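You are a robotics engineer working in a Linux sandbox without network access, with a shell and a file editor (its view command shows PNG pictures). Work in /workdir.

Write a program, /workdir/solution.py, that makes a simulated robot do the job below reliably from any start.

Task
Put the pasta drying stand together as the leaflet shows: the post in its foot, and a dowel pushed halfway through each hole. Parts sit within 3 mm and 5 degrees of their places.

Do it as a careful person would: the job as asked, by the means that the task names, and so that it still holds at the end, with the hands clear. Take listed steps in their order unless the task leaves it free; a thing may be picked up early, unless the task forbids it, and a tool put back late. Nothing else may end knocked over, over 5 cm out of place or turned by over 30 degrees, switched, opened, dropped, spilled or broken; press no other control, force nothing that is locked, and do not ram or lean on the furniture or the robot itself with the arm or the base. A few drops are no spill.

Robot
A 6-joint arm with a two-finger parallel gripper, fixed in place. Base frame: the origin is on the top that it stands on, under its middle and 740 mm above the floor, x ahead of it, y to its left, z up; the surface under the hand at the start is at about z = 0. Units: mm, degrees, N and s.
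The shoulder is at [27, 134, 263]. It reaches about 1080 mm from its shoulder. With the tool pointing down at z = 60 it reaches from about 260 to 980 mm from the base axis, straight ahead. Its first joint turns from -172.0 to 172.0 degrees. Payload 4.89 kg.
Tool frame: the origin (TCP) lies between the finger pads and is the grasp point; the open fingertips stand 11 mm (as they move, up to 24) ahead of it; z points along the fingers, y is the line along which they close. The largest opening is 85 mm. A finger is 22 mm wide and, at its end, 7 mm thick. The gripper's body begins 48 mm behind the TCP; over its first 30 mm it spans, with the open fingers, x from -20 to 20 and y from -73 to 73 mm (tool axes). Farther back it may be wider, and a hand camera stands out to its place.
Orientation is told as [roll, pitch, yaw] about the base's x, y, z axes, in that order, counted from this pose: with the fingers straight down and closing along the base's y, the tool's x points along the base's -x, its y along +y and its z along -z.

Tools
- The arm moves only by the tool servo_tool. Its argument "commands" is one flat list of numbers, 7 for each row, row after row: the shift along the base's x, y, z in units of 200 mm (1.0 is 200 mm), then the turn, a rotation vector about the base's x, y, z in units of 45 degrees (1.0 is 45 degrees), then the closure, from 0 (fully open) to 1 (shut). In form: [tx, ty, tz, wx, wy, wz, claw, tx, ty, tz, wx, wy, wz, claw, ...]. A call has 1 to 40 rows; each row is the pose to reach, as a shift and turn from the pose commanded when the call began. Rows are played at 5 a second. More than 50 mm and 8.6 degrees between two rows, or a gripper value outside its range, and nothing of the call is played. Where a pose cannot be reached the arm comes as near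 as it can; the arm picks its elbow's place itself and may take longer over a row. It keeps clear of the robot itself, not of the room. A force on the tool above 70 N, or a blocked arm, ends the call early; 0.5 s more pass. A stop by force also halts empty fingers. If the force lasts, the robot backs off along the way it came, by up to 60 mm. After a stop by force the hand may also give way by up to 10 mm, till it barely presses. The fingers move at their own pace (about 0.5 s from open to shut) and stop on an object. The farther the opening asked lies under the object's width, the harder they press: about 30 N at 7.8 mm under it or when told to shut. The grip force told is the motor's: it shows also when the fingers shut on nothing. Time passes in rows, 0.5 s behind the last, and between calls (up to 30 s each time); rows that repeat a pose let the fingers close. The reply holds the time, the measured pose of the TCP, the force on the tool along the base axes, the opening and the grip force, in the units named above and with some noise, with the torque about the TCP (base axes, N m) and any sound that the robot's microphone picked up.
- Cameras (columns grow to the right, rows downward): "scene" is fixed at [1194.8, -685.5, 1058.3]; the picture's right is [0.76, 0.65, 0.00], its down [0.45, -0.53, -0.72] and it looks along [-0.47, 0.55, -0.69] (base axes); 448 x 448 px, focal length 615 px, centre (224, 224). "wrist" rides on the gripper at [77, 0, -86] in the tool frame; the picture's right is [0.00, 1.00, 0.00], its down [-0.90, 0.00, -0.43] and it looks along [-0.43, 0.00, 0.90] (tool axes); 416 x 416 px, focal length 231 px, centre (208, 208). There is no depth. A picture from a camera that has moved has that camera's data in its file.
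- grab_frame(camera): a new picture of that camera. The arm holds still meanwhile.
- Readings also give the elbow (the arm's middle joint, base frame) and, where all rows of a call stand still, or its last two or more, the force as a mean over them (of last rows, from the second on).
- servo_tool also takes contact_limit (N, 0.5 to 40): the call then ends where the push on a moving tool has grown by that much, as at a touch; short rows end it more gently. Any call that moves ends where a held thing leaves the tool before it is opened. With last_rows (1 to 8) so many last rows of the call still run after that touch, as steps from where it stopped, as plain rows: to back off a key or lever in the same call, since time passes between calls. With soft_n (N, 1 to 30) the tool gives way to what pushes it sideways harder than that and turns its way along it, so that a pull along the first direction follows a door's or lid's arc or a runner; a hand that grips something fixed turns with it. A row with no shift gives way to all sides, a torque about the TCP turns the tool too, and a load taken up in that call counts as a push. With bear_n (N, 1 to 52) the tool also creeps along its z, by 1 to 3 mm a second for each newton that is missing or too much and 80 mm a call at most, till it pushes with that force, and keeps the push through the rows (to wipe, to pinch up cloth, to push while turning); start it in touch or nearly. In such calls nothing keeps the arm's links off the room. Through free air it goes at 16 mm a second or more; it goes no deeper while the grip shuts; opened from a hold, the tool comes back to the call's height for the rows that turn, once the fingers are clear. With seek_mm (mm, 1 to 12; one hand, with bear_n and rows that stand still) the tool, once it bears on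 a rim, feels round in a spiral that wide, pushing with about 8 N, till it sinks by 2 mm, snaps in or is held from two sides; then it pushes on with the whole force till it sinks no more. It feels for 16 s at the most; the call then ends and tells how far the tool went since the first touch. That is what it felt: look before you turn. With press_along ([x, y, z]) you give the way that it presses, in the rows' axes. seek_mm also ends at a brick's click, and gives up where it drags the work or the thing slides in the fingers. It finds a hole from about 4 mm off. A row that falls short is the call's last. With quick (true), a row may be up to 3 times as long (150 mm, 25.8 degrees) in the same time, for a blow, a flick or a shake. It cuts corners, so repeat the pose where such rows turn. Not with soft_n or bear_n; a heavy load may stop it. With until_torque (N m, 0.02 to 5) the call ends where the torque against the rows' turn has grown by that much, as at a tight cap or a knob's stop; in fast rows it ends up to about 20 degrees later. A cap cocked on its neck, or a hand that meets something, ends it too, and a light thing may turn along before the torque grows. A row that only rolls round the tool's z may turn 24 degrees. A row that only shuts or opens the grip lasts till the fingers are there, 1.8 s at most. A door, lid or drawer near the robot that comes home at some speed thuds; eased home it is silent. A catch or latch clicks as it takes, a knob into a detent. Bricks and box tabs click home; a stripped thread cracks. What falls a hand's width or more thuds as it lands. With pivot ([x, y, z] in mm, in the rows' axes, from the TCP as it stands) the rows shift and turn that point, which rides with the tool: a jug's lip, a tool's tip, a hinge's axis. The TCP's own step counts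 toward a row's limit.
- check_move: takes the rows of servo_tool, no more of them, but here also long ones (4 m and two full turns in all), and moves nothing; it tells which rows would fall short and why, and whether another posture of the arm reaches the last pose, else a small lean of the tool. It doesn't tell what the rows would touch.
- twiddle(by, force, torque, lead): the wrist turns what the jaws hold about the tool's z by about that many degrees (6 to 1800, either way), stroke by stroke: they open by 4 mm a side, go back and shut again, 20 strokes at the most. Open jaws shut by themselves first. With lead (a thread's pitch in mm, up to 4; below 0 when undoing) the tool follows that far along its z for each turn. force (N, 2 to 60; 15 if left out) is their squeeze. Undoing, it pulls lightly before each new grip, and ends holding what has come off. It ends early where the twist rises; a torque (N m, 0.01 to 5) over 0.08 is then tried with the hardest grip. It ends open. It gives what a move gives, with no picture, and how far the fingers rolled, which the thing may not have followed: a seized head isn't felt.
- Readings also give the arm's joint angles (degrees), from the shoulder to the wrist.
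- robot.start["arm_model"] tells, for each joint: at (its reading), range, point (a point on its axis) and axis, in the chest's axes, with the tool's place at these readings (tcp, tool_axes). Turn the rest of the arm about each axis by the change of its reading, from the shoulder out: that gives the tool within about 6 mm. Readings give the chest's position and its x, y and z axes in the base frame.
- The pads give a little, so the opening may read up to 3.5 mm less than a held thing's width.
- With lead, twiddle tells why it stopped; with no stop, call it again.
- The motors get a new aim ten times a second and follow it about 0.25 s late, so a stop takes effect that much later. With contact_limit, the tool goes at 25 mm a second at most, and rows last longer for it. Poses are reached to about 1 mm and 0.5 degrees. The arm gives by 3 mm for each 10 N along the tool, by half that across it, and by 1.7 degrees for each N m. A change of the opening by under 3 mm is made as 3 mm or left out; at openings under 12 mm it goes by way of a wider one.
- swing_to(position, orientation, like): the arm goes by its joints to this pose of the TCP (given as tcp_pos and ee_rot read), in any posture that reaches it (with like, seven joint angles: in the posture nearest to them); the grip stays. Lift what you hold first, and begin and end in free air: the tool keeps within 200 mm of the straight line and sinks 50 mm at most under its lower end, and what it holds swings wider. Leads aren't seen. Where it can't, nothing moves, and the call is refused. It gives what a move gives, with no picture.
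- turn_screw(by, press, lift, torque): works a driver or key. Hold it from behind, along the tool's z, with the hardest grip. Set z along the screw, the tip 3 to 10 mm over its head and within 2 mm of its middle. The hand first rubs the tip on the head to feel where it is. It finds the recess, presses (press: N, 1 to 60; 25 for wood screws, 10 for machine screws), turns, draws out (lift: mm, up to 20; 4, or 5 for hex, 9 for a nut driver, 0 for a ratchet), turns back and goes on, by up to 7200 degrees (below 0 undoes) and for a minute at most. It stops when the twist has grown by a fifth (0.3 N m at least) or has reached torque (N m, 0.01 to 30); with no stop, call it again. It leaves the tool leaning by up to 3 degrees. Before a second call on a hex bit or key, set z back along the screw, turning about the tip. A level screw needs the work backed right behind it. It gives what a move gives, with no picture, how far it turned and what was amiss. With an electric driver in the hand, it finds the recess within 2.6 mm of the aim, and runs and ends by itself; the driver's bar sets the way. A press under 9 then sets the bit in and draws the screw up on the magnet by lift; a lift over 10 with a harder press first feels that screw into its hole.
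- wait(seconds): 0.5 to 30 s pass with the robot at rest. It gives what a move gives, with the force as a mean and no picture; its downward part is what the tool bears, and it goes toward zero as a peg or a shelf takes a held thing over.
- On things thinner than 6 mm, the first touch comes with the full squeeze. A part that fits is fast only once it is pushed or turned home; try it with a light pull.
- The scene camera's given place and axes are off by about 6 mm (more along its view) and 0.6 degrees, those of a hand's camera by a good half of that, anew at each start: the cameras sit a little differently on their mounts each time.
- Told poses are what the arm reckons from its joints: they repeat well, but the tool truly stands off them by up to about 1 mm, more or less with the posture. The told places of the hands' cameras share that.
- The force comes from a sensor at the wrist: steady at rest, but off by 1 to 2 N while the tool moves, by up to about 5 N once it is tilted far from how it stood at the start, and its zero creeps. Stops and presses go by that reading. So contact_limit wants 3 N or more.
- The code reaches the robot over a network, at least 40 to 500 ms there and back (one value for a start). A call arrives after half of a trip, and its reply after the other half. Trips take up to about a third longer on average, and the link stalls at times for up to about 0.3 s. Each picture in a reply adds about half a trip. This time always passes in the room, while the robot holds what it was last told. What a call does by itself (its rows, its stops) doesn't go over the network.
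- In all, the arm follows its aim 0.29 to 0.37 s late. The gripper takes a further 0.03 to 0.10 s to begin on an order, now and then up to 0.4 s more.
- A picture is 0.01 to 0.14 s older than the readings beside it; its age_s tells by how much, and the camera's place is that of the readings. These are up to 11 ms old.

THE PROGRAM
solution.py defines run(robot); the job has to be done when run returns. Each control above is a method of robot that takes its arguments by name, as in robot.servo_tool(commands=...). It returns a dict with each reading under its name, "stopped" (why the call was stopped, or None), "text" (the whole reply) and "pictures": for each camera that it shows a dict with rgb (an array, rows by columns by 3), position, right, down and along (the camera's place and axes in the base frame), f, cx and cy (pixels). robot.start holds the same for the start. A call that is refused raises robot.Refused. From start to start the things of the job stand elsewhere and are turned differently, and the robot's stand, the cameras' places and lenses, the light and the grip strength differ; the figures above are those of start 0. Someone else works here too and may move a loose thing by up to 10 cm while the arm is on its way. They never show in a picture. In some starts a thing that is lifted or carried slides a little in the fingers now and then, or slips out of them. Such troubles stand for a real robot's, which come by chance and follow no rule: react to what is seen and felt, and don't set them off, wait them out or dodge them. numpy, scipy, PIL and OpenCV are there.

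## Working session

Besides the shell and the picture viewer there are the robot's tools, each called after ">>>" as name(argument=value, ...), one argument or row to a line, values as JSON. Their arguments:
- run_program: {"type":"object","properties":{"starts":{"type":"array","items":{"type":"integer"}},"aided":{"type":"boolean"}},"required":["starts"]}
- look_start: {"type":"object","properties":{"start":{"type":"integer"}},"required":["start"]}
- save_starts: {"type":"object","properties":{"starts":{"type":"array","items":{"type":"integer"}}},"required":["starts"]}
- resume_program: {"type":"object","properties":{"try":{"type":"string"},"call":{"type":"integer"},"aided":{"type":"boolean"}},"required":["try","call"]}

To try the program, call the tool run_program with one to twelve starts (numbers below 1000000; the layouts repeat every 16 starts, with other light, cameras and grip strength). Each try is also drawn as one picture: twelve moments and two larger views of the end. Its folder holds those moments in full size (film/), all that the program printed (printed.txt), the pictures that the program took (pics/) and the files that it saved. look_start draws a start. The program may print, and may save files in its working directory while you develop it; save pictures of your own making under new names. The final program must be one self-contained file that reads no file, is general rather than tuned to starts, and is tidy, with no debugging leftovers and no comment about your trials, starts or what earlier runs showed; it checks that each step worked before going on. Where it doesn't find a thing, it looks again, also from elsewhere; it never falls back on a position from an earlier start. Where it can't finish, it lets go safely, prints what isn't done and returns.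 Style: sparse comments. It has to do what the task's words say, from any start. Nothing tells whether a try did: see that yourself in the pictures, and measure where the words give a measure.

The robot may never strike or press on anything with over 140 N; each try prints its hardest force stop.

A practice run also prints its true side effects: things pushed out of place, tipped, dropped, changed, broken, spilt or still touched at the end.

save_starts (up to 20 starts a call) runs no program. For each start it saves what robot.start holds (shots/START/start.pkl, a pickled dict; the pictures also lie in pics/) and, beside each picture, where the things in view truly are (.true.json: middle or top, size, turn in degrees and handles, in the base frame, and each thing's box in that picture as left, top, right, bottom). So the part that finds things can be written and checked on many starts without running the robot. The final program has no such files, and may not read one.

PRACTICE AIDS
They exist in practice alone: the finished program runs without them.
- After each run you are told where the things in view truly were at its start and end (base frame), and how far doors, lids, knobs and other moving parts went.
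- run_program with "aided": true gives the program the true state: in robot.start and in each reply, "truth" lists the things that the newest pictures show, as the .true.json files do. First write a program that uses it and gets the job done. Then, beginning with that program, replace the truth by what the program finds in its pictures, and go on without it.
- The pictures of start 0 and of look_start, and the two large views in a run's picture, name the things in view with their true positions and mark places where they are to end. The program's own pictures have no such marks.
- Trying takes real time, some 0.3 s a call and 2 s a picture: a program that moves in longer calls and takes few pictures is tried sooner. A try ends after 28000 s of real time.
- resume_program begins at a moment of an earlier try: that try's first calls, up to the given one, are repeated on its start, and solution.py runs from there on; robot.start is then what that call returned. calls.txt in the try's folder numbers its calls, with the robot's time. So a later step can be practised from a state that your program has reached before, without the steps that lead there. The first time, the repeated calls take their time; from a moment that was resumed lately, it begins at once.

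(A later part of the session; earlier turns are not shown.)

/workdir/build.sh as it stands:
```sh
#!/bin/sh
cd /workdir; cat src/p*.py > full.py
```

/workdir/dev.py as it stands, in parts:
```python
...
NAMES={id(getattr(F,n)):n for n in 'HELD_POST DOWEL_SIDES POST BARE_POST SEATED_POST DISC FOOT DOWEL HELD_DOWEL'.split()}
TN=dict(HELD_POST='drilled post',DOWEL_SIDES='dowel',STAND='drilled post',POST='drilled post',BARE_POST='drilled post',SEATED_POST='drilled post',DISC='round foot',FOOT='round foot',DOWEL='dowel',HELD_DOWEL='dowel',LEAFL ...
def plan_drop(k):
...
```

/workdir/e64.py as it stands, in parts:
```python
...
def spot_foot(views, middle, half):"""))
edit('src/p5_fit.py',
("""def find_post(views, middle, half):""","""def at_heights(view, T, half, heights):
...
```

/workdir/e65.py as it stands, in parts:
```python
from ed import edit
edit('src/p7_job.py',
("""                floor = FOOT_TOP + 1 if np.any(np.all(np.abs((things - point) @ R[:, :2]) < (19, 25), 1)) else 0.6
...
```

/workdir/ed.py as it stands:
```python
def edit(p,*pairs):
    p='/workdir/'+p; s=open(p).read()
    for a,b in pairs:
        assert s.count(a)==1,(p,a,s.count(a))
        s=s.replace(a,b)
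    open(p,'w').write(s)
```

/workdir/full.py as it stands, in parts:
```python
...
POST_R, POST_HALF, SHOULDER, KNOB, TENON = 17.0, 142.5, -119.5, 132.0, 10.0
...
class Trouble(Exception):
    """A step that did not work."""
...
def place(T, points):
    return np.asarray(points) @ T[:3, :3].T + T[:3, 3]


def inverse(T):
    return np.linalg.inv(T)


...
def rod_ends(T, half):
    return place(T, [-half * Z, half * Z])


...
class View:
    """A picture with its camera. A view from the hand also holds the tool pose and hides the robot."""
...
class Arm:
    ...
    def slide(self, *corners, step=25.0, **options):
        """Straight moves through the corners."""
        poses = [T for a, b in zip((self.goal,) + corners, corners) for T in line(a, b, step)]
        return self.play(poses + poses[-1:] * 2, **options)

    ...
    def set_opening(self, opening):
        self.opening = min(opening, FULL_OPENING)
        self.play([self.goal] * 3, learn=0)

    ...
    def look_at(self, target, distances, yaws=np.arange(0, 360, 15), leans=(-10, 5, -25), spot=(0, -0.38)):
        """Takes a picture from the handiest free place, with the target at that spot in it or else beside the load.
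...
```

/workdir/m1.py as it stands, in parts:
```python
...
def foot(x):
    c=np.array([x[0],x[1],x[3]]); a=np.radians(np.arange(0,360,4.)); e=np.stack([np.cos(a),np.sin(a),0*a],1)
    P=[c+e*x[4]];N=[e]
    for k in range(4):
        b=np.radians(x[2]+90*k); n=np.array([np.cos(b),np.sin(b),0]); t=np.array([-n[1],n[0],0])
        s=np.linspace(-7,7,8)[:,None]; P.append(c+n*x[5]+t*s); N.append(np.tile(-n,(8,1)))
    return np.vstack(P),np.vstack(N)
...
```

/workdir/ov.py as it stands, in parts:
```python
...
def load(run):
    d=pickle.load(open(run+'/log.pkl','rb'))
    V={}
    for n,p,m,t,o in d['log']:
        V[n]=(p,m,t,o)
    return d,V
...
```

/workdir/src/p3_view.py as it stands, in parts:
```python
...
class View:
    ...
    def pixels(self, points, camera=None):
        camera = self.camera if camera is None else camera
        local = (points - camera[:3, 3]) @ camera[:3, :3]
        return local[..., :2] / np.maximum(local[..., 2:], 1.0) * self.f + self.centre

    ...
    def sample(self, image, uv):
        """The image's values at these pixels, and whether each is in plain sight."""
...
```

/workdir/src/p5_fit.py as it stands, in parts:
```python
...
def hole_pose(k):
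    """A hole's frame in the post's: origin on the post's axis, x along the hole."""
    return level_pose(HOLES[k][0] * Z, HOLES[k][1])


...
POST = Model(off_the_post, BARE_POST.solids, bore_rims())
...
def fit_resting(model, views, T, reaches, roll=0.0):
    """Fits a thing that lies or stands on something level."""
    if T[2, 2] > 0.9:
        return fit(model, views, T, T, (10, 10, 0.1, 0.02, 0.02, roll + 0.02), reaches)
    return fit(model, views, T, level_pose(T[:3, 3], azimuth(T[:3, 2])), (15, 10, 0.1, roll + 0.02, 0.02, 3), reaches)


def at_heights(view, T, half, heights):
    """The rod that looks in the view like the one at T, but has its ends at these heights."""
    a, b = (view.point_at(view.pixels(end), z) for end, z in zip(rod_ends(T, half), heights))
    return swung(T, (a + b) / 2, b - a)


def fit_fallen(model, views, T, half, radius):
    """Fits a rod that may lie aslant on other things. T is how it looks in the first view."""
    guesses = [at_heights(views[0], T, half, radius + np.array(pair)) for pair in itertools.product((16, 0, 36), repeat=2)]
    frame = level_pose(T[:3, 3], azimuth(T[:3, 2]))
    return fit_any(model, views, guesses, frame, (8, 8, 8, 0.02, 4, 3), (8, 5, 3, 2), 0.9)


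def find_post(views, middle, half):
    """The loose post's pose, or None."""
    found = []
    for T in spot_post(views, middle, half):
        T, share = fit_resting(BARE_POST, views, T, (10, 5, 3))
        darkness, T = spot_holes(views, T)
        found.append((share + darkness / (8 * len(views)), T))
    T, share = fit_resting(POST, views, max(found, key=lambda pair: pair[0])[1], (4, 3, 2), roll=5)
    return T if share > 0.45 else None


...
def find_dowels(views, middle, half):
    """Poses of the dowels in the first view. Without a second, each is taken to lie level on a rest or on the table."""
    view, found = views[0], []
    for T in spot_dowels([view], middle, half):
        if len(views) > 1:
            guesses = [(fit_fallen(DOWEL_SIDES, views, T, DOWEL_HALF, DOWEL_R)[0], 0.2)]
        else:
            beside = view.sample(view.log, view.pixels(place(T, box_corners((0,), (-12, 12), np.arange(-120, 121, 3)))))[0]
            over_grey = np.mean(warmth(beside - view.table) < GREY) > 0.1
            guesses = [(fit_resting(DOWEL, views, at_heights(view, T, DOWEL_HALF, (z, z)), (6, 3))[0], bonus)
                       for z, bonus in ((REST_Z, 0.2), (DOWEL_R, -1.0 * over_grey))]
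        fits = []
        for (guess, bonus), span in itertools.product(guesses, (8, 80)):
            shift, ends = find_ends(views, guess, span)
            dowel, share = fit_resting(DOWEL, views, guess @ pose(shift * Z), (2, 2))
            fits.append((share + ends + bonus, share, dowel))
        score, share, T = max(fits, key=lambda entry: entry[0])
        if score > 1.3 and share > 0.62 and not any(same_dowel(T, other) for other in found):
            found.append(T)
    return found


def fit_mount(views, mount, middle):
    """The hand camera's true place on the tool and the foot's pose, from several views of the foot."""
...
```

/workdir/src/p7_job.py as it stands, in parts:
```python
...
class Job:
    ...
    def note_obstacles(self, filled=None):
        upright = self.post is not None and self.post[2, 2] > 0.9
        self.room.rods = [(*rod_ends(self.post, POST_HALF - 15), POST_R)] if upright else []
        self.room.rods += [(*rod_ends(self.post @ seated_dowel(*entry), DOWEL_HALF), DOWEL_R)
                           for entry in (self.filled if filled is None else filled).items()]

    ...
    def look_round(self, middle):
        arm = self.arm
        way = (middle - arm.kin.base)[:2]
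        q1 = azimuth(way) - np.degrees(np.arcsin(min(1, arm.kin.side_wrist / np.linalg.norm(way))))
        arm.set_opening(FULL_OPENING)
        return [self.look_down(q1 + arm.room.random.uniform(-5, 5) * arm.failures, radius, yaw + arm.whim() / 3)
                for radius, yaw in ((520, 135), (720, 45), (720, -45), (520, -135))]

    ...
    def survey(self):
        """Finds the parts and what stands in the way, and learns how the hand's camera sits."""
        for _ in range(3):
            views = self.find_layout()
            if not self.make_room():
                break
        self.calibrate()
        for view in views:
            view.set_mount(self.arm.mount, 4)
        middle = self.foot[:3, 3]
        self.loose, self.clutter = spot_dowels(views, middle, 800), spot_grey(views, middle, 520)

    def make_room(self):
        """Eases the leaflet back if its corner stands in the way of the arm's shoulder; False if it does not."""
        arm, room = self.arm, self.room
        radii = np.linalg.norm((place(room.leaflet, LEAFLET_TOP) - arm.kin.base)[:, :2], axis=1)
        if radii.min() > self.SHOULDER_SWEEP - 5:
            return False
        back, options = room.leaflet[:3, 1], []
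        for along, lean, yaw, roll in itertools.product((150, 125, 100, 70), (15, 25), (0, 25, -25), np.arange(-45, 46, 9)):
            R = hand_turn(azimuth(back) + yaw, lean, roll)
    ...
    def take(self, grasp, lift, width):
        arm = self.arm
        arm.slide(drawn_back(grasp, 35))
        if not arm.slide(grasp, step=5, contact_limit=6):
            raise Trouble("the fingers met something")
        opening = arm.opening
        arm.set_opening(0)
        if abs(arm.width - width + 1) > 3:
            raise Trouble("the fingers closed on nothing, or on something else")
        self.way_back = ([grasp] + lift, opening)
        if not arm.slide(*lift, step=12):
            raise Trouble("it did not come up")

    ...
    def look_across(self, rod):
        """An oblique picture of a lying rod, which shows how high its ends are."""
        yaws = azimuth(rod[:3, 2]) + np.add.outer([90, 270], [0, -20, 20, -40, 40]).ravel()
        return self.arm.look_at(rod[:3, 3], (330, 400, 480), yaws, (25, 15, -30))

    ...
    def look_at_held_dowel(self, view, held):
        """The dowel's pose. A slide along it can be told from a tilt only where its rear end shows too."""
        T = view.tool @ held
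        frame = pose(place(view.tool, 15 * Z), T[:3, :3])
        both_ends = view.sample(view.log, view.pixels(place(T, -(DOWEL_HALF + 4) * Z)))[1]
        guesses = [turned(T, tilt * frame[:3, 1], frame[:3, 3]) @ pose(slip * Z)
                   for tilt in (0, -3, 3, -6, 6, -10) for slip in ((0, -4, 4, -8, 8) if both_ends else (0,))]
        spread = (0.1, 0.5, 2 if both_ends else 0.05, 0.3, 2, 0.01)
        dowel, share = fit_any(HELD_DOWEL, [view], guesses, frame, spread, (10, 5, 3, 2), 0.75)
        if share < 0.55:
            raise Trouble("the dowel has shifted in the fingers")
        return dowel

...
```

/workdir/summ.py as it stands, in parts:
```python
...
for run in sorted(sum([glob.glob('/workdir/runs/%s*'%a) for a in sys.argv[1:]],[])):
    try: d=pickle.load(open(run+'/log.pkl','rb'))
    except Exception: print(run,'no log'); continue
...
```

View /workdir/view/a.png

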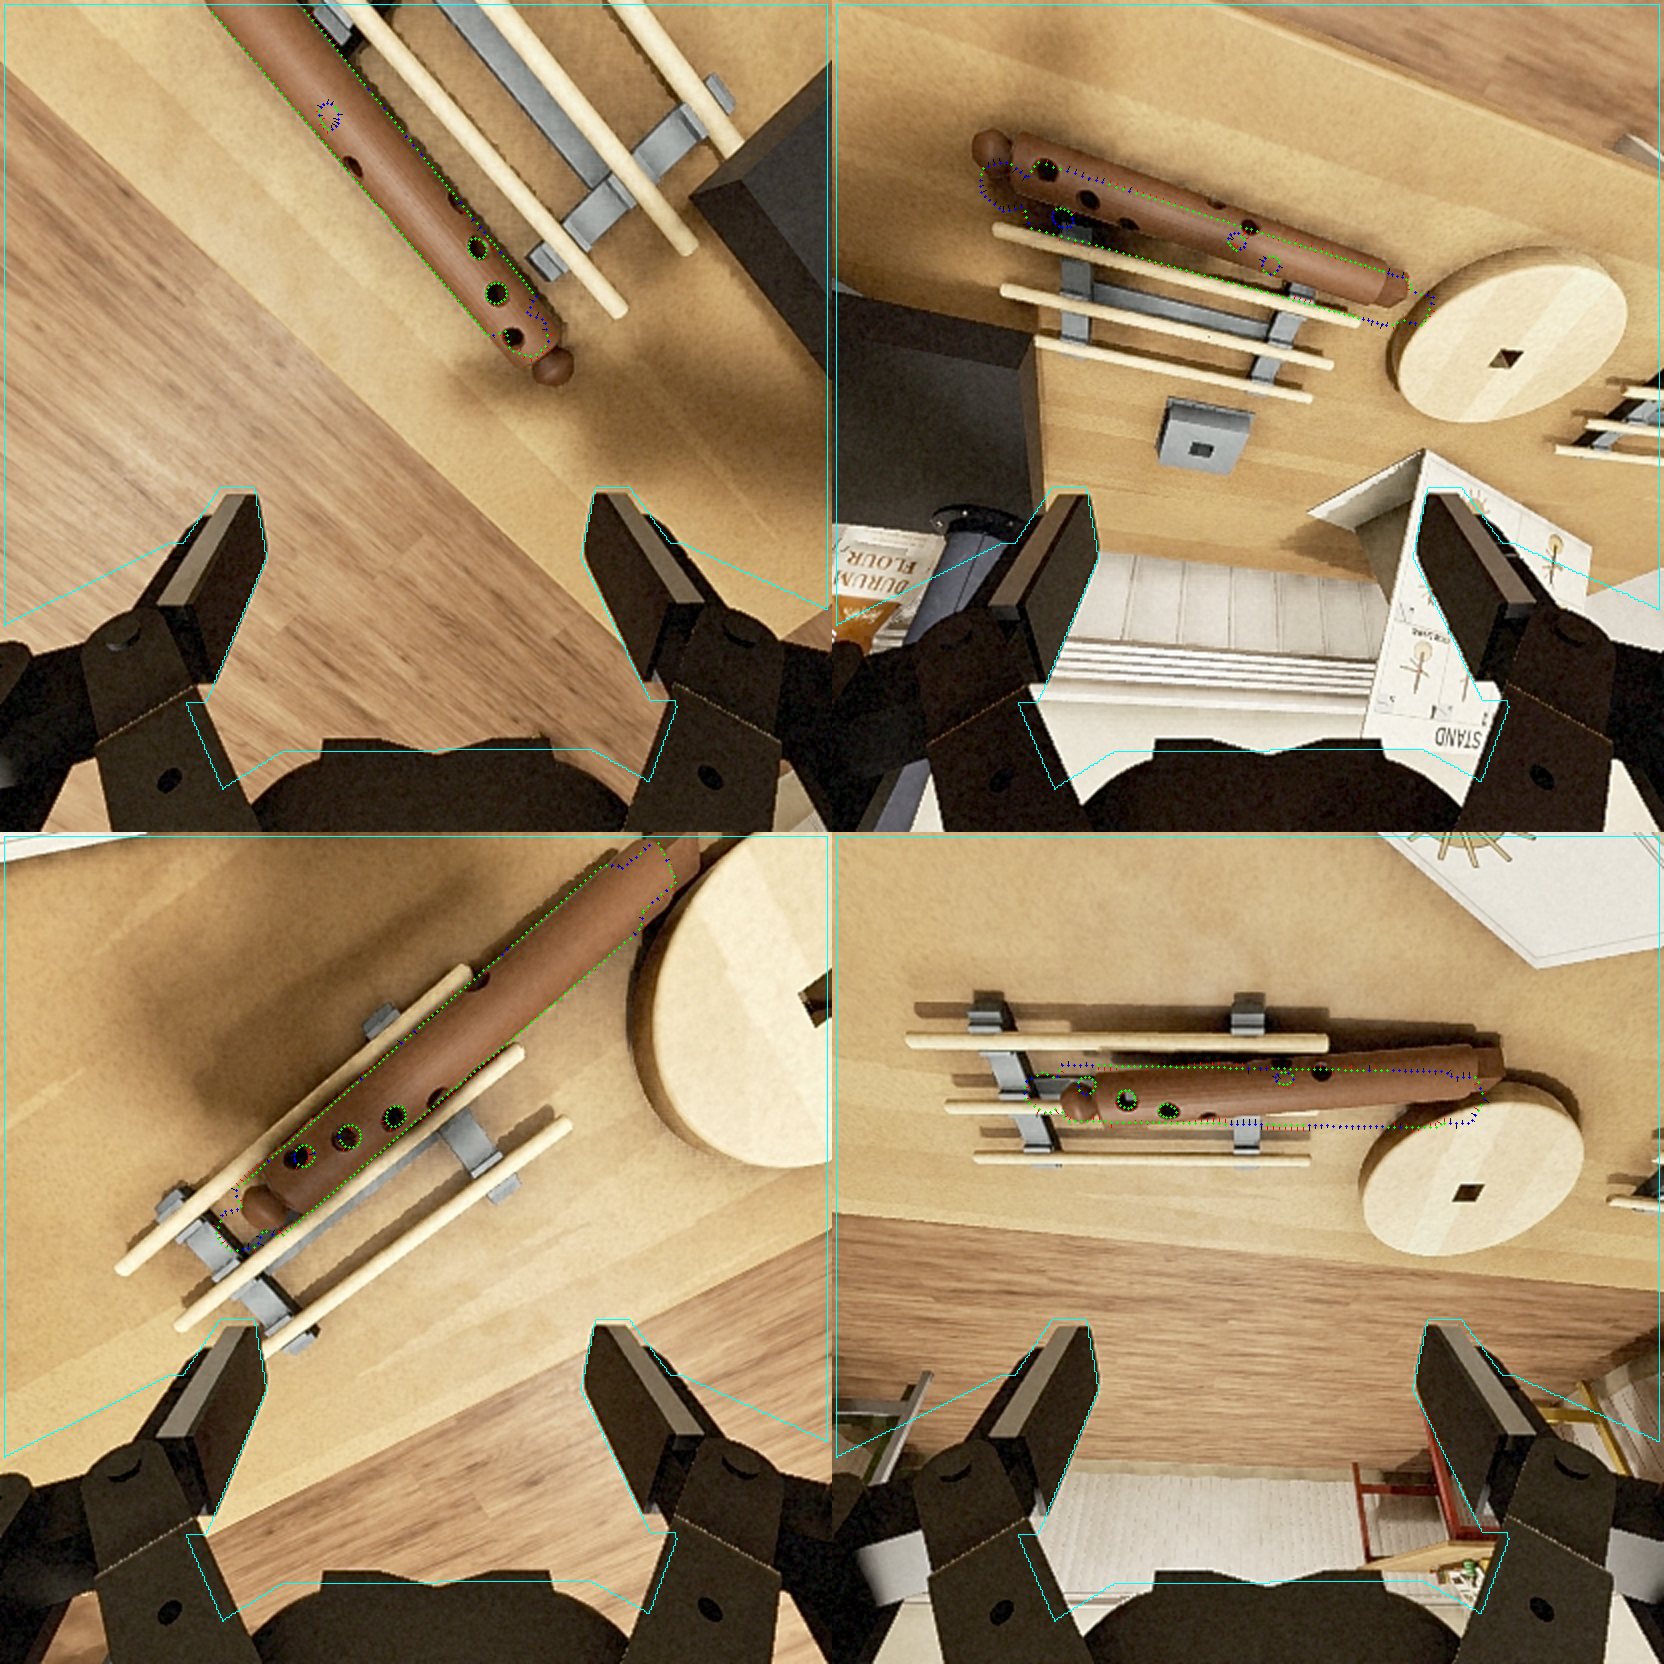

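```bash
cd /workdir && cat src/p4_find.py
```

```text
def ramp(values, low, high):
    return np.clip((values - low) / (high - low), 0, 1)


def paleness(colour):
    return colour @ np.float32([0, 0.4, 0.6])


def redness(colour):
    return colour @ np.float32([1, -1.7, 0.7])


def warmth(colour):
    return colour @ np.float32([1, 0, -1])


def lying(middle, yaw):
    """The pose of a level rod."""
    return pose(middle, turn(yaw * Z) @ turn(90 * Y))


def same_dowel(T, other):
    """Whether the middle part of one dowel runs along the other, as seen from above."""
    return rod_distance(rod_ends(T, 50) * (1, 1, 0), *(rod_ends(other, DOWEL_HALF + 30) * (1, 1, 0))).max() < 22


def spot_foot(views, middle, half):
    """(score, middle) of the likeliest pale discs."""
    top = TopView(views, middle, half, 3.0, FOOT_TOP)
    pale = cv2.GaussianBlur(paleness(top.colour), (0, 0), 1)
    pale = cv2.morphologyEx(pale, cv2.MORPH_OPEN, cv2.getStructuringElement(cv2.MORPH_ELLIPSE, (11, 11)))
    score = np.zeros(pale.shape, np.float32)
    for way in heading(np.arange(0, 360, 12.0)):
        (core, a), (inner, b), (outer, c) = (
            [np.roll(image, np.round(-way[1::-1] * radius / top.pitch).astype(int), (0, 1)) for image in (pale, top.seen)]
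            for radius in (45, FOOT_R - 8, FOOT_R + 8))
        score += np.where(a & b & c, np.clip((np.minimum(inner, core + 0.1) - outer) / 0.2, -1, 1), 0.2) / 30
    return [(value, top.points[row, column] * (1, 1, 0))
            for value, row, column in top.peaks(cv2.GaussianBlur(score, (0, 0), 1.2), 25, 3)]


def spot_socket(views, middle):
    """The foot's pose, turned like the dark square in its middle."""
    angles = np.arange(0, 360, 5.0)
    rings = middle + FOOT_TOP * Z + np.multiply.outer([10.5, 11.5, 12.5, 13.5], heading(angles))
    pale = sum(paleness(view.sample(view.log, view.pixels(rings))[0]).sum(0) for view in views)
    return level_pose(middle, np.degrees(np.angle(pale @ np.exp(4j * np.radians(angles)))) / 4)


def spot_dowels(views, middle, half, heights=(REST_Z,)):
    """Poses of thin pale bars at these heights over the table, the likeliest first."""
    def respond(beside):
        core, left, right = beside(0), beside(12.5), beside(-12.5)
        wood = ramp(np.maximum(np.maximum(left, right), beside(22))[..., 1], -0.35, -0.15)
        return wood * ramp(core[..., 0] - np.maximum(left, right)[..., 0], 0.0, 0.22) * ramp(core[..., 0], -0.25, 0.0)

    found = []
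    for top in (TopView(views, middle, half, 2.5, height) for height in heights):
        channels = np.dstack([paleness(top.colour), warmth(top.colour)])
        for score, at, yaw in top.bars(channels, respond, 2 * DOWEL_HALF, 25, 30, 16):
            if score > 0.55 and not any(same_dowel(lying(at, yaw), T) for T in found):
                found.append(lying(at, yaw))
    return found


def post_colour(top):
    colour = cv2.GaussianBlur(top.colour, (0, 0), 1)
    return ramp(redness(colour), 0.11, 0.19) * ramp(-colour[..., 1], 0.0, 0.2)


def spot_upright(views, middle, half):
    """Likely places on the table over which the post stands."""
    tops = [TopView([view], middle, half, 4.0, z) for view in views for z in (40, 90, 140, 190, 235, 275)]
    votes = cv2.GaussianBlur(sum(map(post_colour, tops)), (0, 0), 1.5)
    peaks = tops[0].peaks(votes - cv2.GaussianBlur(votes, (0, 0), 8), 20, 3)
    return [tops[0].points[row, column] * (1, 1, 0) for _, row, column in peaks]


def spot_post(views, middle, half):
    """Likely poses of the post, lying or standing, either way round."""
    def respond(beside):
        return np.minimum(beside(8), beside(-8))[..., 0] - np.maximum(beside(36), beside(-36))[..., 0]

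    top = TopView(views, middle, half, 4.0, POST_R)
    bars = top.bars(post_colour(top), respond, 2 * POST_HALF - 10, 30, 40, 2, np.arange(0, 180, 3.0))
    return ([lying(at, yaw + flip) for _, at, yaw in bars for flip in (0, 180)]
            + [pose(at + POST_HALF * Z) for at in spot_upright(views, middle, half)])


def spot_holes(views, T, filled=()):
    """(score, pose): the post turned about its axis so that empty holes fall on dark spots, and dowels on pale bars."""
    def dark_spot(view, hole):
        spots = place(hole, [(16, 0, z) for z in (0, -11, 11)])
        log, seen = view.sample(view.log, view.pixels(spots))
        facing = unit(view.eye - spots[0]) @ hole[:3, 0]
        return seen.all() * ramp(facing, 0.3, 0.6) * np.clip(log[1:, 0].min() - log[0, 0], -0.5, 0.5)

    def pale_bar(view, hole):
        spots = place(hole, box_corners(np.arange(40, 125, 6), (0, -9, 9), (0,))).reshape(-1, 3, 3)
        log, seen = view.sample(view.log, view.pixels(spots))
        return 2 * np.mean(seen.all(1) * ramp(paleness(log[:, 0]) - paleness(log[:, 1:]).max(1), 0, 0.15))

    def score(roll):
        return sum((pale_bar if k in filled else dark_spot)(view, T @ level_pose((0, 0, 0), roll + side) @ hole_pose(k))
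                   for view, k, side in itertools.product(views, range(len(HOLES)), (0, 180)))

    best = max(np.arange(-90, 90, 3.0), key=score)
    return score(best), T @ level_pose((0, 0, 0), best)


def shows_hole(view, hole):
    """Whether the post's wood is seen on both sides of a hole, and something much darker in it unless the hand hides that."""
    flanks = np.array([box_corners((-13.5,), (side * 9, side * 11), np.arange(-16, 9, 2)) for side in (1, -1)])
    outer, seen = view.sample(view.log, view.pixels(place(hole, flanks)))
    wood = seen & (redness(outer - view.table) > 0.08)
    if np.any(wood.sum(1) <= 0.5 * seen.sum(1)):
        return False
    ring = 4.2 * np.roll(heading(np.arange(0, 360, 20.0)), 1, 1) - 14.6 * X
    inner, seen = view.sample(view.log, view.pixels(place(hole, ring)))
    return seen.mean() < 0.8 or np.mean(inner[:, 0] < np.median(outer[wood, 0]) - 0.25) > 0.35


def spot_grey(views, middle, half):
    """Points on the grey holders and whatever else is not of wood."""
    top = TopView(views, middle, half, 3.0, 20.0)
    return top.points[top.seen & (cv2.medianBlur(warmth(top.colour), 3) < GREY)]


def spot_leaflet(views, middle, half):
    """Likely poses of the leaflet: the middle of its lower edge, with the card on the side of y."""
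    top = TopView(views, middle, half, 5.0, 0.0)
    channels = np.dstack([-warmth(top.colour), top.colour[..., 2]])

    def respond(beside):
        card, table = np.minimum(beside(10), beside(20)), np.minimum(beside(-10), beside(-20))
        return ramp(np.minimum(*np.moveaxis(card - table, -1, 0)), 0.05, 0.35) * ramp(card[..., 0], 0.1, 0.3)

    return [level_pose(at, yaw) for _, at, yaw in top.bars(channels, respond, 420, 60, 60, 5, np.arange(0, 360, 3.0))]


def spot_wall(views, middle, leaflet):
    """The wall behind the leaflet, found by the table's front edge, as a pose with y into it."""
    top = TopView(views, middle, 800, 5.0, 0.0)
    floor = cv2.GaussianBlur(redness(top.colour) - 0.3 * top.colour[..., 1], (0, 0), 1)
    inner = cv2.erode(top.seen.astype(np.uint8), np.ones((7, 7), np.uint8)) > 0
    slope, offsets = np.stack(np.gradient(floor)[::-1], -1)[inner], (top.points - middle)[inner]
    edges = []
    for yaw in azimuth(leaflet[:3, 0]) + np.arange(-35, 36):
        out = heading(yaw - 90)
        steps = np.bincount(np.clip(offsets @ out / 5, 0, 99).astype(int), np.clip(slope @ out[:2], -0.025, 0.025), 100)
        steps = np.convolve(steps[20:99], [1, 1, 1], "same")
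        edges.append((steps.max(), 5 * np.argmax(steps) + 102.5, yaw))
    _, distance, yaw = max(edges)
    return level_pose(middle + heading(yaw + 90) * (TABLE_DEPTH - distance), yaw)
```

```bash
cd /workdir && cut -c1-200 runs/034_start150/out.txt | sed -n '/seat_post/,/> fill_hole/p' | grep -v "note_spill\|> release\|> let_go\|^ *#[0-9]* \[" | sed 's/stopped in row \([0-9]*\).*\[.tcp_pos/row \1 tcp/' | grep "find_post\|!!\|HELD\|TEST\|= " | head -40; echo ......; grep -n "closed on nothing\|no loose" runs/034_start150/out.txt | head -3; grep -n "no loose" runs/034_start150/out.txt | head -1
```

```text
      find_post [34] [ -26.3 -590.3   17. ]ERR [ 1.7 -1.3 -0. ] yaw
      = [-0.8 -7.3 25.1] z [ 0.1  0.8 -0.6] [-0.6  0.1 -0.8] aside False
  TEST DROP post [  66.8 -615.5  100.1]
  !! the arm was stopped on its way (test drop)
      find_post [47] [  94.5 -690.4   17. ]ERR [24.5 -0.4  0. ] yaw
      = [-6.1  2.5 24.6] z [ 0.8 -0.3 -0.6] [-0.6  0.  -0.8] aside False
    fit HELD_POST [58] share 0.75 moved [0.5 0.4 0.3] [-0.8 -3.   2.9] ERR [ 14.1 -20.9   6.3] yaw -8.2/-59.9 true -110.0 tilt 76.6 true 77
    fit HELD_POST [60] share 0.77 moved [-0.1 -0.8 -2. ] [-1.  -3.7  3.3] ERR [ 1.7 -0.3 24.6] yaw 179.4/-17.8 true 148.0 tilt 3.8 true 5
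    = False
    fit HELD_POST [82] share 0.65 moved [-0.3 -0.7  0. ] [0.8 1.6 4.2] ERR [ 1.   0.1 23.5] yaw -179.8/162.9 true 148.0 tilt 1.8 true 2
    = False
    fit HELD_POST [105] share 0.58 moved [-0.2 -0.2 -0.7] [-0.1 -1.2 -0.7] ERR [ 19.4 -11.    7.3] yaw 26.5/-30.9 true -54.0 tilt 74.0 true 69
    fit HELD_POST [105] share 0.60 moved [-0.1 -0.3 -0.4] [-2.  -5.5 -0.5] ERR [ 19.8 -11.3   7. ] yaw 25.7/-30.8 true -54.0 tilt 73.3 true 69
    fit HELD_POST [108] share 0.82 moved [-0.1  0.5 -0.9] [-1.6 -2.7  0.5] ERR [ 0.4 -0.1 23.5] yaw 176.7/-41.8 true 144.0 tilt 3.0 true 4
    = False
    fit HELD_POST [130] share 0.80 moved [-0.2  0.1  0.7] [-0.2 -0.7  0.5] ERR [-1.1  0.5 24. ] yaw 176.6/-42.8 true 144.0 tilt 1.1 true 2
    = False
  !! the tenon did not go into the socket
      find_post [158] [  70.5 -690.7   17. ]ERR [ 1.5 -0.7 -0. ] yaw
      = [-7.8 -1.6 23.7] z [ 0.9  0.2 -0.4] [-0.4  0.  -0.9] aside False
    fit HELD_POST [169] share 0.83 moved [ 0.   0.3 -1.6] [ 0.4 -2.8  1.1] ERR [ 2.5  0.2 -0. ] yaw -57.2/14.7 true -61.0 tilt 86.9 true 87
    fit HELD_POST [172] share 0.69 moved [ 0.   0.3 -0.9] [ 0.   0.1 -1. ] ERR [ 1.1 -0.8  0.9] yaw -94.9/-24.0 true -95.0 tilt 0.2 true 0
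    = True
......
490:        !! the fingers closed on nothing, or on something else
491:      !! the fingers closed on nothing, or on something else
492:    !! the fingers closed on nothing, or on something else
760:        !! no loose dowel was found within reach
```

```bash
cd /workdir && sed -n 455,490p runs/034_start150/out.txt | cut -c1-200 | grep -v "note_spill\|> release\|> let_go"; echo ....; sed -n 690,790p runs/034_start150/out.txt | cut -c1-220 | grep -v "note_spill\|> release\|> let_go\|^ *#[0-9]* \[\|plan_move" | head -70
```

```text
        #361 [ 205.1 -303.1   67.8] F [0.5 0.9 0.9] w 23.9 T [-0.13, -0.01, 0.07]
        #362 [ 197.9 -312.3   34.8] F [-0.4  0.7  0.7] w 23.9 T [-0.08, -0.18, 0.07]
        #363 [ 197.9 -312.3   34.8] F [-0.2  0.9  1. ] w 9.7 T [-0.19, -0.05, 0.08]
        #364 [ 216.1 -409.9  110.5] F [-0.2  0.6  0.2] w 9.7 T [-0.04, -0.05, 0.03]
    > aim [3, 180, 0] #364 996s
      TEST DROP 3 [ 230.  -377.6  100.1]
      #365 STOP test drop ['tcp_pos: [237.6, -398.3, 114.7]', 'ft_force: [-0.3, 0.4, 0.2]', 'mean force: [-0.28, 0.48, 0.09]', 'grip_width: 0.0', 'joint angles: [-74.7, 15.1, 0.0, 137.9, 164.0, 106.3,
      !! the arm was stopped on its way (test drop)
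    !! the arm was stopped on its way (test drop)
  !! the arm was stopped on its way (test drop)
> fill_hole [3] #367 1002s
  > insert_dowel [3] #367 1002s
    > take_dowel [3] #367 1002s
      > locate_dowel [3] #367 1002s
        > plan_dowel [3] #368 1003s
          > plan_move [] #368 1003s
          > plan_move [] #368 1003s
        > look_round [] #368 1003s
        > plan_dowel [3] #377 1031s
          > plan_move [] #377 1031s
          = [ 178.  -869.6   21. ] ((180, 0), 130) slope -0.0 draw [0. 0. 2.]
        > look_across [] #379 1041s
        find_dowels [379, 381] [ 175.6 -866.2   22.1]ERR [ 1.6 -0.2  1.1] yaw | [ 257.6 -824.8   23.9]ERR [1.6 0.2 2.9] yaw -6
        > plan_dowel [3] #381 1046s
          > plan_move [] #381 1046s
            > handy_place [5.0, ((25, 0, 12, 0), (-25, 180, 12, 0))] #381 1046s
          = [ 257.6 -824.8   23.9] ('MOVE', array([ -14.5, -747.1,    4.6])) slope -0.3 draw [0. 0. 2.]
      fit DOWEL_SIDES [384] share 0.94 moved [-0.   1.3 -0.1] [-0.   0.  -0.1] ERR [ 0.5 -0.4  2.8] yaw -60.6/119.4 true 119.0 tilt 90.4 true 45
      > take [10.0] #384 1059s
        #385 [ 246.3 -807.7   79.6] F [-0.7  0.6  0.4] w 23.9 T [-0.14, -0.11, 0.02]
        #386 [ 246.4 -807.6   45.1] F [-0.6  0.4  1. ] w 23.9 T [-0.04, -0.12, 0.02]
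        #387 [ 246.3 -808.7   49.3] F [-0.9  0.7  6.3] w 0.0 T [0.0, -0.12, 0.02]
        !! the fingers closed on nothing, or on something else
....
  > check_dowel [4] #536 1399s
    > check_stand [4] #536 1399s
      fit DISC [539] share 0.94 moved [-0.8 -1.1 -0. ] [ 0. -0. -0.] ERR [-0.3 -0.8 -0.4] yaw -3.9/99.4 true 86.0 tilt 0.0 true 0
      fit DISC [539] share 0.91 moved [-0.7 -1.2 -0. ] [ 0. -0. -0.] ERR [-0.2 -0.9 -0.4] yaw -3.9/99.3 true 86.0 tilt 0.0 true 0
      fit SEATED_POST [539] share 0.77 moved [0.1 0.  0. ] [-0.1  0.4  0. ] ERR [ 0.9 -0.6 -0.5] yaw -94.6/13.8 true -95.0 tilt 0.4 true 0
      fit STAND [539] share 0.74 moved [ 0. -0.  0.] [-0.  0.  0.] ERR [ 0.9 -0.6 -0.5] yaw -94.6/13.8 true -95.0 tilt 0.4 true 0
    > measure_dowel [4] #539 1403s
      fit DOWEL_SIDES [539] share 0.81 moved [-0.  -0.1  0. ] [-0.   0.  -0.1] ERR [ 2.2 -1.3  0.8] yaw 30.0/25.3 true -155.0 tilt 88.9 true 74
      = {0: -0.8, 1: 0.2, 2: 0.2, 3: -1.8, 4: -100.0}
  > shift_dowel [4] #539 1403s
    > grip_in_place [24.0] #539 1403s
    > push [0, np.float64(30.0), np.float64(130.0)] #543 1409s
      = 130.0
    > leave_dowel [4, 0, np.float64(130.0)] #553 1433s
  > check_dowel [4] #555 1437s
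    > check_stand [4] #555 1437s
      fit DISC [558] share 1.00 moved [ 1.1  0.5 -0. ] [ 0. -0. -0.] ERR [ 0.9 -0.4 -0.4] yaw -3.9/99.6 true 86.0 tilt 0.0 true 0
      fit DISC [558] share 1.00 moved [ 1.1  0.6 -0. ] [ 0. -0. -0.] ERR [ 0.9 -0.4 -0.4] yaw -3.9/99.6 true 86.0 tilt 0.0 true 0
      fit SEATED_POST [558] share 0.84 moved [ 0.  -0.1 -0. ] [ 0.2  0.1 -0. ] ERR [ 1.2 -0.8 -0.5] yaw -94.6/-51.1 true -95.0 tilt 0.2 true 0
      fit STAND [558] share 0.83 moved [ 0. -0.  0.] [0.  0.  0.2] ERR [ 1.2 -0.9 -0.5] yaw -94.4/-51.9 true -95.0 tilt 0.2 true 0
    > measure_dowel [4] #558 1441s
      fit DOWEL_SIDES [558] share 0.87 moved [ 0.  -0.2  0.1] [-0. -0. -0.] ERR [ 1.5 -1.3 -0.3] yaw 128.1/25.6 true -154.0 tilt 90.0 true 81
      = {0: -0.8, 1: 0.2, 2: 0.2, 3: -1.8, 4: -0.5}
> fill_hole [5] #558 1441s
  > insert_dowel [5] #558 1441s
    > take_dowel [5] #558 1441s
      > locate_dowel [5] #558 1441s
        > plan_dowel [5] #559 1442s
        > look_round [] #559 1442s
        > plan_dowel [5] #568 1464s
          = [ 186.4 -902.4   21. ] ((0, 0), 90) slope 0.0 draw [0. 0. 2.]
        > look_across [] #570 1472s
        find_dowels [570, 572] [ 185.5 -901.3   27.7]ERR [ 1.5 -0.3  0.7] yaw
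        > plan_dowel [5] #572 1476s
        > plan_dowel [5] #572 1476s
        > look_round [] #572 1477s
        > plan_dowel [5] #582 1500s
          = [ 183.9 -904.9   21. ] ((0, 0), 130) slope 0.0 draw [0. 0. 2.]
        > look_across [] #584 1508s
        find_dowels [584, 586] [ 185.5 -901.3   26.9]ERR [ 1.5 -0.3 -0.1] yaw
        > plan_dowel [5] #586 1513s
        > plan_dowel [5] #586 1513s
        > look_round [] #586 1513s
        !! no loose dowel was found within reach
      !! no loose dowel was found within reach
    !! no loose dowel was found within reach
  !! no loose dowel was found within reach
> fill_hole [5] #596 1539s
  > insert_dowel [5] #596 1539s
    > take_dowel [5] #596 1539s
      > locate_dowel [5] #596 1539s
        > plan_dowel [5] #597 1545s
          = [ 183.9 -904.9   21. ] ((180, 0), 130) slope 0.0 draw [0. 0. 2.]
        > look_across [] #599 1548s
        find_dowels [599, 601] [ 185.6 -901.3   27.1]ERR [ 1.6 -0.3  0.1] yaw
        > plan_dowel [5] #601 1552s
          = [ 185.6 -901.3   27.1] ((0, 0), 90) slope -0.1 draw [0. 0. 2.]
      fit DOWEL_SIDES [604] share 0.85 moved [-0.   0.1  0.1] [-0.  0. -0.] ERR [ 1.7 -0.2  0.2] yaw 118.6/-61.4 true 118.0 tilt 90.1 true 27
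      > take [10.0] #604 1555s
    > aim [5, 0, 0] #608 1562s
      TEST DROP 5 [ 117.2 -724.8  252.6]
      #609 STOP test drop ['tcp_pos: [105.6, -742.4, 273.3]', 'ft_force: [-0.6, 0.5, 0.3]', 'mean force: [-0.58, 0.45, 0.2]', 'grip_width: 0.0', 'joint angles: [-99.4, 46.1, 0.0, 47.7, 77.4, 82.5, -156.4]', 'heard: thud'
      !! the arm was stopped on its way (test drop)
    !! the arm was stopped on its way (test drop)
  !! the arm was stopped on its way (test drop)
```

```bash
cd /workdir && cat > e66.py <<'EOF'
from ed import edit
edit('src/p5_fit.py',
('''def find_post(views, middle, half):
''','''def fit_post(T, fitter):
    """The best of the fits from pose T and from its look-alikes, in which the holes have moved on or back by one."""
    return max((fitter(T @ hole_pose(k) @ inverse(hole_pose(1))) for k in range(3)), key=lambda pair: pair[1])


def find_post(views, middle, half):
'''),
('''    T, share = fit_resting(POST, views, max(found, key=lambda pair: pair[0])[1], (4, 3, 2), roll=5)
    return T if share > 0.45 else None
''','''    T = max(found, key=lambda pair: pair[0])[1]
    T, share = fit_post(T, lambda guess: fit_resting(POST, views, guess, (4, 3, 2), roll=5))
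    return T if share > 0.45 else None
'''),
('''            found.append(T)
    return found


def fit_mount''','''            level = [z for z in (DOWEL_R, REST_Z) if np.abs(rod_ends(T, DOWEL_HALF)[:, 2] - z).max() < 4.5]
            found.append(at_heights(view, T, DOWEL_HALF, level * 2) if level else T)
    return found


def fit_mount'''))
edit('src/p7_job.py',
('''        if not arm.slide(grasp, step=5, contact_limit=6):
            raise Trouble("the fingers met something")
        opening''','''        arm.slide(grasp, step=5, contact_limit=6)
        if np.linalg.norm((arm.tool - grasp)[:3, 3]) > 3:
            raise Trouble("the fingers met something")
        opening'''),
('''        for _ in range(3):
            if self.post is not None:
                self.note_obstacles()
                middle = self.post[:3, 3]
                self.arm.set_opening(FULL_OPENING)
                if self.post[2, 2] > 0.9:
                    view = self.arm.look_at(middle + 20 * Z, (290, 350, 430), leans=(25, 15, 35, 0))
                else:
                    view = self.arm.look_at(middle, (270, 330, 420), leans=(-10, -25, 5))
                self.post = find_post([view], middle, 300)
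                if self.post is not None and self.post[2, 2] < 0.9 and self.spilled:
                    self.post = fit_fallen(POST, [view, self.look_across(self.post)], self.post, POST_HALF, POST_R)[0]
                if self.post is not None:
                    self.note_obstacles()
                    return view
            self.post = find_post(self.look_round(self.foot[:3, 3]), self.foot[:3, 3], 800)
        raise Trouble("the post was not found")
''','''        """Finds the loose post from close by, with both its ends in sight. Returns that view."""
        arm = self.arm
        for _ in range(4):
            if self.post is None:
                self.post = find_post(self.look_round(self.foot[:3, 3]), self.foot[:3, 3], 800)
            if self.post is None:
                continue
            self.note_obstacles()
            post, middle, self.post = self.post, self.post[:3, 3], None
            arm.set_opening(FULL_OPENING)
            if post[2, 2] > 0.9:
                view = arm.look_at(middle + 20 * Z, (290, 350, 430), leans=(25, 15, 35, 0))
            else:
                view = arm.look_at(middle, (300, 350, 420), leans=(-10, -25, 5))
            post = find_post([view], middle, 300)
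            if post is None:
                continue
            if post[2, 2] < 0.9 and (self.spilled or not view.shows(rod_ends(post, POST_HALF + 10))):
                views = [view, self.look_across(post)]
                post = fit_post(post, lambda guess: fit_fallen(POST, views, guess, POST_HALF, POST_R))[0]
            self.post = post
            self.note_obstacles()
            return view
        raise Trouble("the post was not found")
'''),
('''        both_ends = view.sample(view.log, view.pixels(place(T, -(DOWEL_HALF + 4) * Z)))[1]
''','''        both_ends = view.shows(place(T, -(DOWEL_HALF + 4) * Z))
'''))
EOF
PYTHONPATH=. python e66.py; cat src/p3_view.py | sed -n 36,147p
```

```text
class View:
    """A picture with its camera. A view from the hand also holds the tool pose and hides the robot."""

    def __init__(self, picture, mount, tool=None, opening=None):
        self.rgb = picture["rgb"].astype(np.float32)
        self.log = np.log(self.rgb + 10)
        self.f, self.centre = picture["f"], np.array([picture["cx"], picture["cy"]]) - 0.5
        self.tool, self.opening = tool, opening
        self.set_mount(mount)
        self.table = table_colour(self.log[::3, ::3][self.clear[::3, ::3] > 0])

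    def set_mount(self, mount, margin=0):
        self.camera = mount if self.tool is None else self.tool @ mount
        self.eye = self.camera[:3, 3]
        self.clear = np.pad(np.ones(np.subtract(self.rgb.shape[:2], 4), np.uint8), 2)
        if self.tool is not None:
            self.hide([place(self.tool, shape) for shape in gripper_shapes(self.opening)], margin)

    def hide(self, shapes, margin=0):
        for shape in shapes:
            shape = shape[(shape - self.eye) @ self.camera[:3, 2] > 1]
            if len(shape):
                hull = cv2.convexHull(np.clip(self.pixels(shape), -5000, 5000).round().astype(np.int32))
                cv2.fillConvexPoly(self.clear, hull, 0)
                cv2.polylines(self.clear, [hull], True, 0, 2 * margin + 1)

    def without(self, shapes, margin):
        view = copy.copy(self)
        view.clear = self.clear.copy()
        view.hide(shapes, margin)
        return view

    def pixels(self, points, camera=None):
        camera = self.camera if camera is None else camera
        local = (points - camera[:3, 3]) @ camera[:3, :3]
        return local[..., :2] / np.maximum(local[..., 2:], 1.0) * self.f + self.centre

    def point_at(self, pixel, height):
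        ray = self.camera[:3, :3] @ np.append((pixel - self.centre) / self.f, 1)
        return self.eye + ray * (height - self.eye[2]) / ray[2]

    def sample(self, image, uv):
        """The image's values at these pixels, and whether each is in plain sight."""
        flat = np.clip(uv, -9, 9000).astype(np.float32).reshape(-1, 2)
        grid = np.resize(flat, (-(-len(flat) // 1000), 1000, 2))
        values = cv2.remap(image, grid, None, cv2.INTER_LINEAR, borderMode=cv2.BORDER_REPLICATE)
        seen = cv2.remap(self.clear, grid, None, cv2.INTER_NEAREST)
        values = values.reshape((-1,) + image.shape[2:])[:len(flat)]
        return values.reshape(uv.shape[:-1] + image.shape[2:]), seen.ravel()[:len(flat)].reshape(uv.shape[:-1]) > 0


class TopView:
    """Views redrawn as one map of a level; colours are logarithms, counted from the table's."""

    def __init__(self, views, middle, half, pitch, height):
        self.pitch, self.n = pitch, int(half / pitch)
        steps = np.arange(-self.n, self.n + 1) * pitch
        offsets = np.stack(np.broadcast_arrays(steps[None, :], steps[:, None], 0.0), -1)
        self.points = offsets + (middle[0], middle[1], height)
        layers = []
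        for view in views:
            log, seen = view.sample(view.log, view.pixels(self.points))
            layers.append(np.where(seen[..., None], log - view.table, 9))
        layers = np.sort(layers, 0)
        count = np.sum(layers < 9, 0, keepdims=True)
        self.seen = (count[0, ..., 0] > 0) & (np.linalg.norm(offsets, axis=-1) < half)
        median = sum(np.take_along_axis(layers, i, 0)[0] for i in (count // 2, (count - 1) // 2)) / 2
        self.colour = np.where(self.seen[..., None], median, 0).astype(np.float32)

    def peaks(self, score, apart, count):
        score = score.copy()
        for _ in range(count):
            row, column = np.unravel_index(np.argmax(score), score.shape)
            yield float(score[row, column]), row, column
            cv2.circle(score, (int(column), int(row)), int(apart / self.pitch), -9.0, -1)

    def bars(self, channels, respond, length, cap, apart=20, count=1, angles=np.arange(0, 180, 2.0)):
        """The best (score, middle, yaw) of straight things. respond gets a function that reads the channels
        at a distance to the left of the thing; its answer should be high along it and low past its ends."""
        size, turn_point = (2 * self.n + 1,) * 2, (float(self.n),) * 2
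        image = np.dstack([channels, self.seen]).astype(np.float32)
        best, yaws = np.full(size, -9.0, np.float32), np.zeros(size)
        inner, outer = (int(span / self.pitch / 2) * 2 + 1 for span in (length, length + 2 * cap))
        for angle in angles:
            matrix = cv2.getRotationMatrix2D(turn_point, float(angle), 1.0)
            level, seen = cv2.warpAffine(image, matrix, size), [True]

            def beside(distance):
                rows = np.roll(level, -int(round(distance / self.pitch)), 0)
                seen[0] = seen[0] & (rows[..., -1] > 0.99)
                return rows[..., :-1]

            response = respond(beside)
            response = np.where(seen[0], response, 0.25).astype(np.float32)
            within, whole = (cv2.boxFilter(response, -1, (n, 1), normalize=False) for n in (inner, outer))
            score = within / inner - 0.4 * (whole - within) / (outer - inner)
            score = cv2.warpAffine(score, matrix, size, flags=cv2.INTER_LINEAR | cv2.WARP_INVERSE_MAP)
            yaws[score > best] = angle
            best = np.maximum(best, score)
        return [(score, self.points[row, column], yaws[row, column])
                for score, row, column in self.peaks(best, apart, count)]


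def table_colour(log):
    """The table is the brighter part of what is strongly orange."""
    orange = log[(warmth(log) > 0.5) & (log[:, 1] - log[:, 2] > 0.55 * warmth(log))]
    if len(orange) < 20:
        return np.log(np.float32([210, 160, 95]))
    return np.median(orange[orange[:, 1] >= np.median(orange[:, 1])], 0)
```

```bash
cd /workdir && cat > e67.py <<'EOF'
from ed import edit
edit('src/p3_view.py',
('''seen.ravel()[:len(flat)].reshape(uv.shape[:-1]) > 0

''','''seen.ravel()[:len(flat)].reshape(uv.shape[:-1]) > 0

    def shows(self, points):
        return self.sample(self.log, self.pixels(points))[1].all()

'''))
edit('src/p7_job.py',('rod_ends(post, POST_HALF + 10)','rod_ends(post, POST_HALF + 28)'))
EOF
PYTHONPATH=. python e67.py; ./build.sh; cat t_fd.py; cat > t_post.py <<'EOF'
import sys,glob,pickle,re,time
from full import *
import full as F
np.set_printoptions(precision=1,suppress=True)
for d in sorted(glob.glob('runs/%s_start*'%sys.argv[1])):
    try: L=pickle.load(open(d+'/log.pkl','rb'))
    except Exception: continue
    log={e[0]:e for e in L['log']}; ns=sorted(log)
    txt=open(d+'/out.txt').read().split('\n')
    for i,l in enumerate(txt):
        m=re.match(r' *find_post \[(\d+)\]',l)
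        if not m: continue
        n=int(m.group(1)); v=View(*log[n][1:])
        tr=[t for t in log[n][1].get('truth') or [] if t['name']=='drilled post']
        if not tr: continue
        c=np.array(tr[0]['centre'],float); t0=time.time()
        T=find_post([v],c*(1,1,1),300)
        if T is None: print(d,n,None); continue
        sh=[round(fit_resting(POST,[v],T@hole_pose(k)@inverse(hole_pose(1)),(4,3,2),roll=5)[1],2) for k in range(3)]
        s='%s %d err %s shares %s whole %d up %d'%(d[5:],n,T[:3,3]-c,sh,v.shows(rod_ends(T,POST_HALF+28)),T[2,2]>.9)
        if 'look_across' in txt[i+1]:
            v2=View(*log[ns[ns.index(n)+1]][1:]); t0=time.time()
            T,share=fit_post(T,lambda g: fit_fallen(POST,[v,v2],g,POST_HALF,POST_R))
            s+=' | two %s %.2f %.1fs'%(T[:3,3]-c,share,time.time()-t0)
        print(s)
EOF
python t_post.py 034; python t_post.py '03[0-3]'
```

```text
from ov import *
d,V=load(sys.argv[1]); n=int(sys.argv[2])
for f in d['fits']:
    if f[1]==[n]: print(f[0],f[2][:3,3].round(1),f[6][:3,3].round(1),round(f[7],2),f[5])
print([ (t['name'],t['centre']) for t in V[n][0]['truth']])
034_start147 34 err [-0.8 -0.5  0. ] shares [0.63, 0.74, 0.69] whole 0 up 0
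runs/034_start147 48 None
034_start148 34 err [ 0.1 -0.4 -0. ] shares [0.79, 0.85, 0.67] whole 0 up 0
034_start148 47 err [-1.1  0.1 -0. ] shares [0.52, 0.7, 0.51] whole 1 up 0 | two [-0.8 -0.4  0.8] 0.69 1.9s
034_start149 34 err [-0.2  0.2  0. ] shares [0.59, 0.75, 0.62] whole 0 up 0
034_start149 47 err [-1.1  1.  -0. ] shares [0.54, 0.76, 0.62] whole 0 up 0 | two [-1.1  0.6 -0.8] 0.80 1.8s
034_start149 74 err [ -7.   -0.4 -13. ] shares [0.52, 0.41, 0.33] whole 0 up 0 | two [-0.2  1.6 -0.5] 0.55 1.9s
runs/034_start149 88 None
034_start149 101 err [  6.6 -47.9 -14. ] shares [0.48, 0.49, 0.45] whole 1 up 0 | two [  2.5 -14.6   1.6] 0.56 2.0s
034_start149 211 err [  2.5  -8.6 -15. ] shares [0.31, 0.46, 0.39] whole 0 up 0
runs/034_start149 223 None
runs/034_start149 237 None
runs/034_start149 249 None
034_start149 261 err [  4.2 -20.1 -15. ] shares [0.43, 0.41, 0.36] whole 0 up 0 | two [ 0.3  0.9 -1.2] 0.77 2.2s
034_start149 277 err [-0.1  2.4 -0. ] shares [0.3, 0.66, 0.49] whole 1 up 0
034_start149 291 err [-0.4  1.4  0. ] shares [0.47, 0.81, 0.55] whole 1 up 0 | two [-0.4  1.3  0.4] 0.86 1.9s
034_start150 34 err [ 1.7 -1.3 -0. ] shares [0.81, 0.89, 0.72] whole 0 up 0
034_start150 47 err [ 1.5 -0.2  0. ] shares [0.36, 0.71, 0.66] whole 1 up 0 | two [1.4 0.2 0.4] 0.72 1.9s
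034_start150 158 err [ 1.5 -0.7 -0. ] shares [0.73, 0.85, 0.7] whole 0 up 0 | two [ 1.5 -0.8 -0.4] 0.76 2.0s
030_start119 34 err [-0.4 -0.5  0. ] shares [0.51, 0.67, 0.5] whole 1 up 0
030_start119 49 err [-0. -0. -0.] shares [0.69, 0.84, 0.58] whole 1 up 0
030_start120 31 err [-0.2 -0.1  0. ] shares [0.56, 0.78, 0.69] whole 0 up 0
030_start120 42 err [-0.3 -0.6  0. ] shares [0.54, 0.77, 0.67] whole 0 up 0
030_start122 50 err [-0.3 -1.1  0.1] shares [0.68, 0.92, 0.69] whole 1 up 0
030_start130 34 err [ 0.6 -1.  -0. ] shares [0.48, 0.83, 0.5] whole 1 up 0
031_start120 31 err [-0.8 -0.5  0. ] shares [0.29, 0.68, 0.53] whole 0 up 0
031_start120 39 err [-2.8 -0.4  0. ] shares [0.55, 0.61, 0.62] whole 0 up 0
031_start120 50 err [-0.7  0.4  0. ] shares [0.5, 0.69, 0.53] whole 0 up 0
031_start129 34 err [  5.1   4.2 -24.5] shares [0.64, 0.56, 0.46] whole 1 up 1
031_start129 42 err [ -2.2   6.5 -24.5] shares [0.69, 0.62, 0.47] whole 1 up 1
031_start129 50 err [ 0.4  0.4 -0.5] shares [0.43, 0.59, 0.43] whole 1 up 1
031_start129 62 err [-0.2  0.7 -0.5] shares [0.34, 0.76, 0.43] whole 1 up 1
runs/031_start129 71 None
031_start129 79 err [ 1.   0.6 -0.5] shares [0.53, 0.86, 0.47] whole 1 up 1
031_start129 87 err [ 0.6  0.5 -0.5] shares [0.53, 0.92, 0.56] whole 1 up 1
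031_start129 95 err [-0.6  0.8 -0.5] shares [0.37, 0.71, 0.62] whole 1 up 1
031_start131 66 err [-0.5 -0.6  0. ] shares [0.63, 0.77, 0.69] whole 0 up 0
031_start132 34 err [ 1.   0.3 -0. ] shares [0.69, 0.74, 0.59] whole 0 up 0
032_start133 34 err [-0.3  0.8 -0. ] shares [0.57, 0.7, 0.58] whole 0 up 0
032_start133 46 err [-1.  -0.3  0. ] shares [0.68, 0.86, 0.67] whole 0 up 0
032_start134 34 err [ 1.  -0.2 -0. ] shares [0.76, 0.86, 0.71] whole 0 up 0
032_start137 33 err [-0.4 -0.8  0. ] shares [0.49, 0.71, 0.57] whole 0 up 0
032_start137 49 err [ 0.2 -1.   0. ] shares [0.5, 0.8, 0.43] whole 1 up 0
032_start145 34 err [ 1.   1.  -0.5] shares [0.5, 0.64, 0.47] whole 1 up 1
033_start135 34 err [-0.5  0.3  0. ] shares [0.54, 0.85, 0.58] whole 1 up 0
033_start135 49 err [ 0.4 -0.4  0. ] shares [0.6, 0.92, 0.64] whole 1 up 0
033_start139 31 err [-0.2 -0.2 -0. ] shares [0.67, 0.77, 0.68] whole 1 up 0
033_start140 34 err [ 0.6 -0.1  0. ] shares [0.5, 0.91, 0.64] whole 0 up 0
033_start141 34 err [ 1.1 -0.6  0. ] shares [0.46, 0.78, 0.44] whole 1 up 0
033_start142 50 err [-0.   0.3  0.1] shares [0.56, 0.9, 0.72] whole 0 up 0
033_start143 34 err [-0.5 -0.9 -0. ] shares [0.55, 0.86, 0.52] whole 1 up 0
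033_start144 50 err [-0.4  0.1 -0. ] shares [0.52, 0.87, 0.64] whole 0 up 0
033_start146 33 err [-0.3 -0.4 -0. ] shares [0.48, 0.68, 0.5] whole 1 up 0
```

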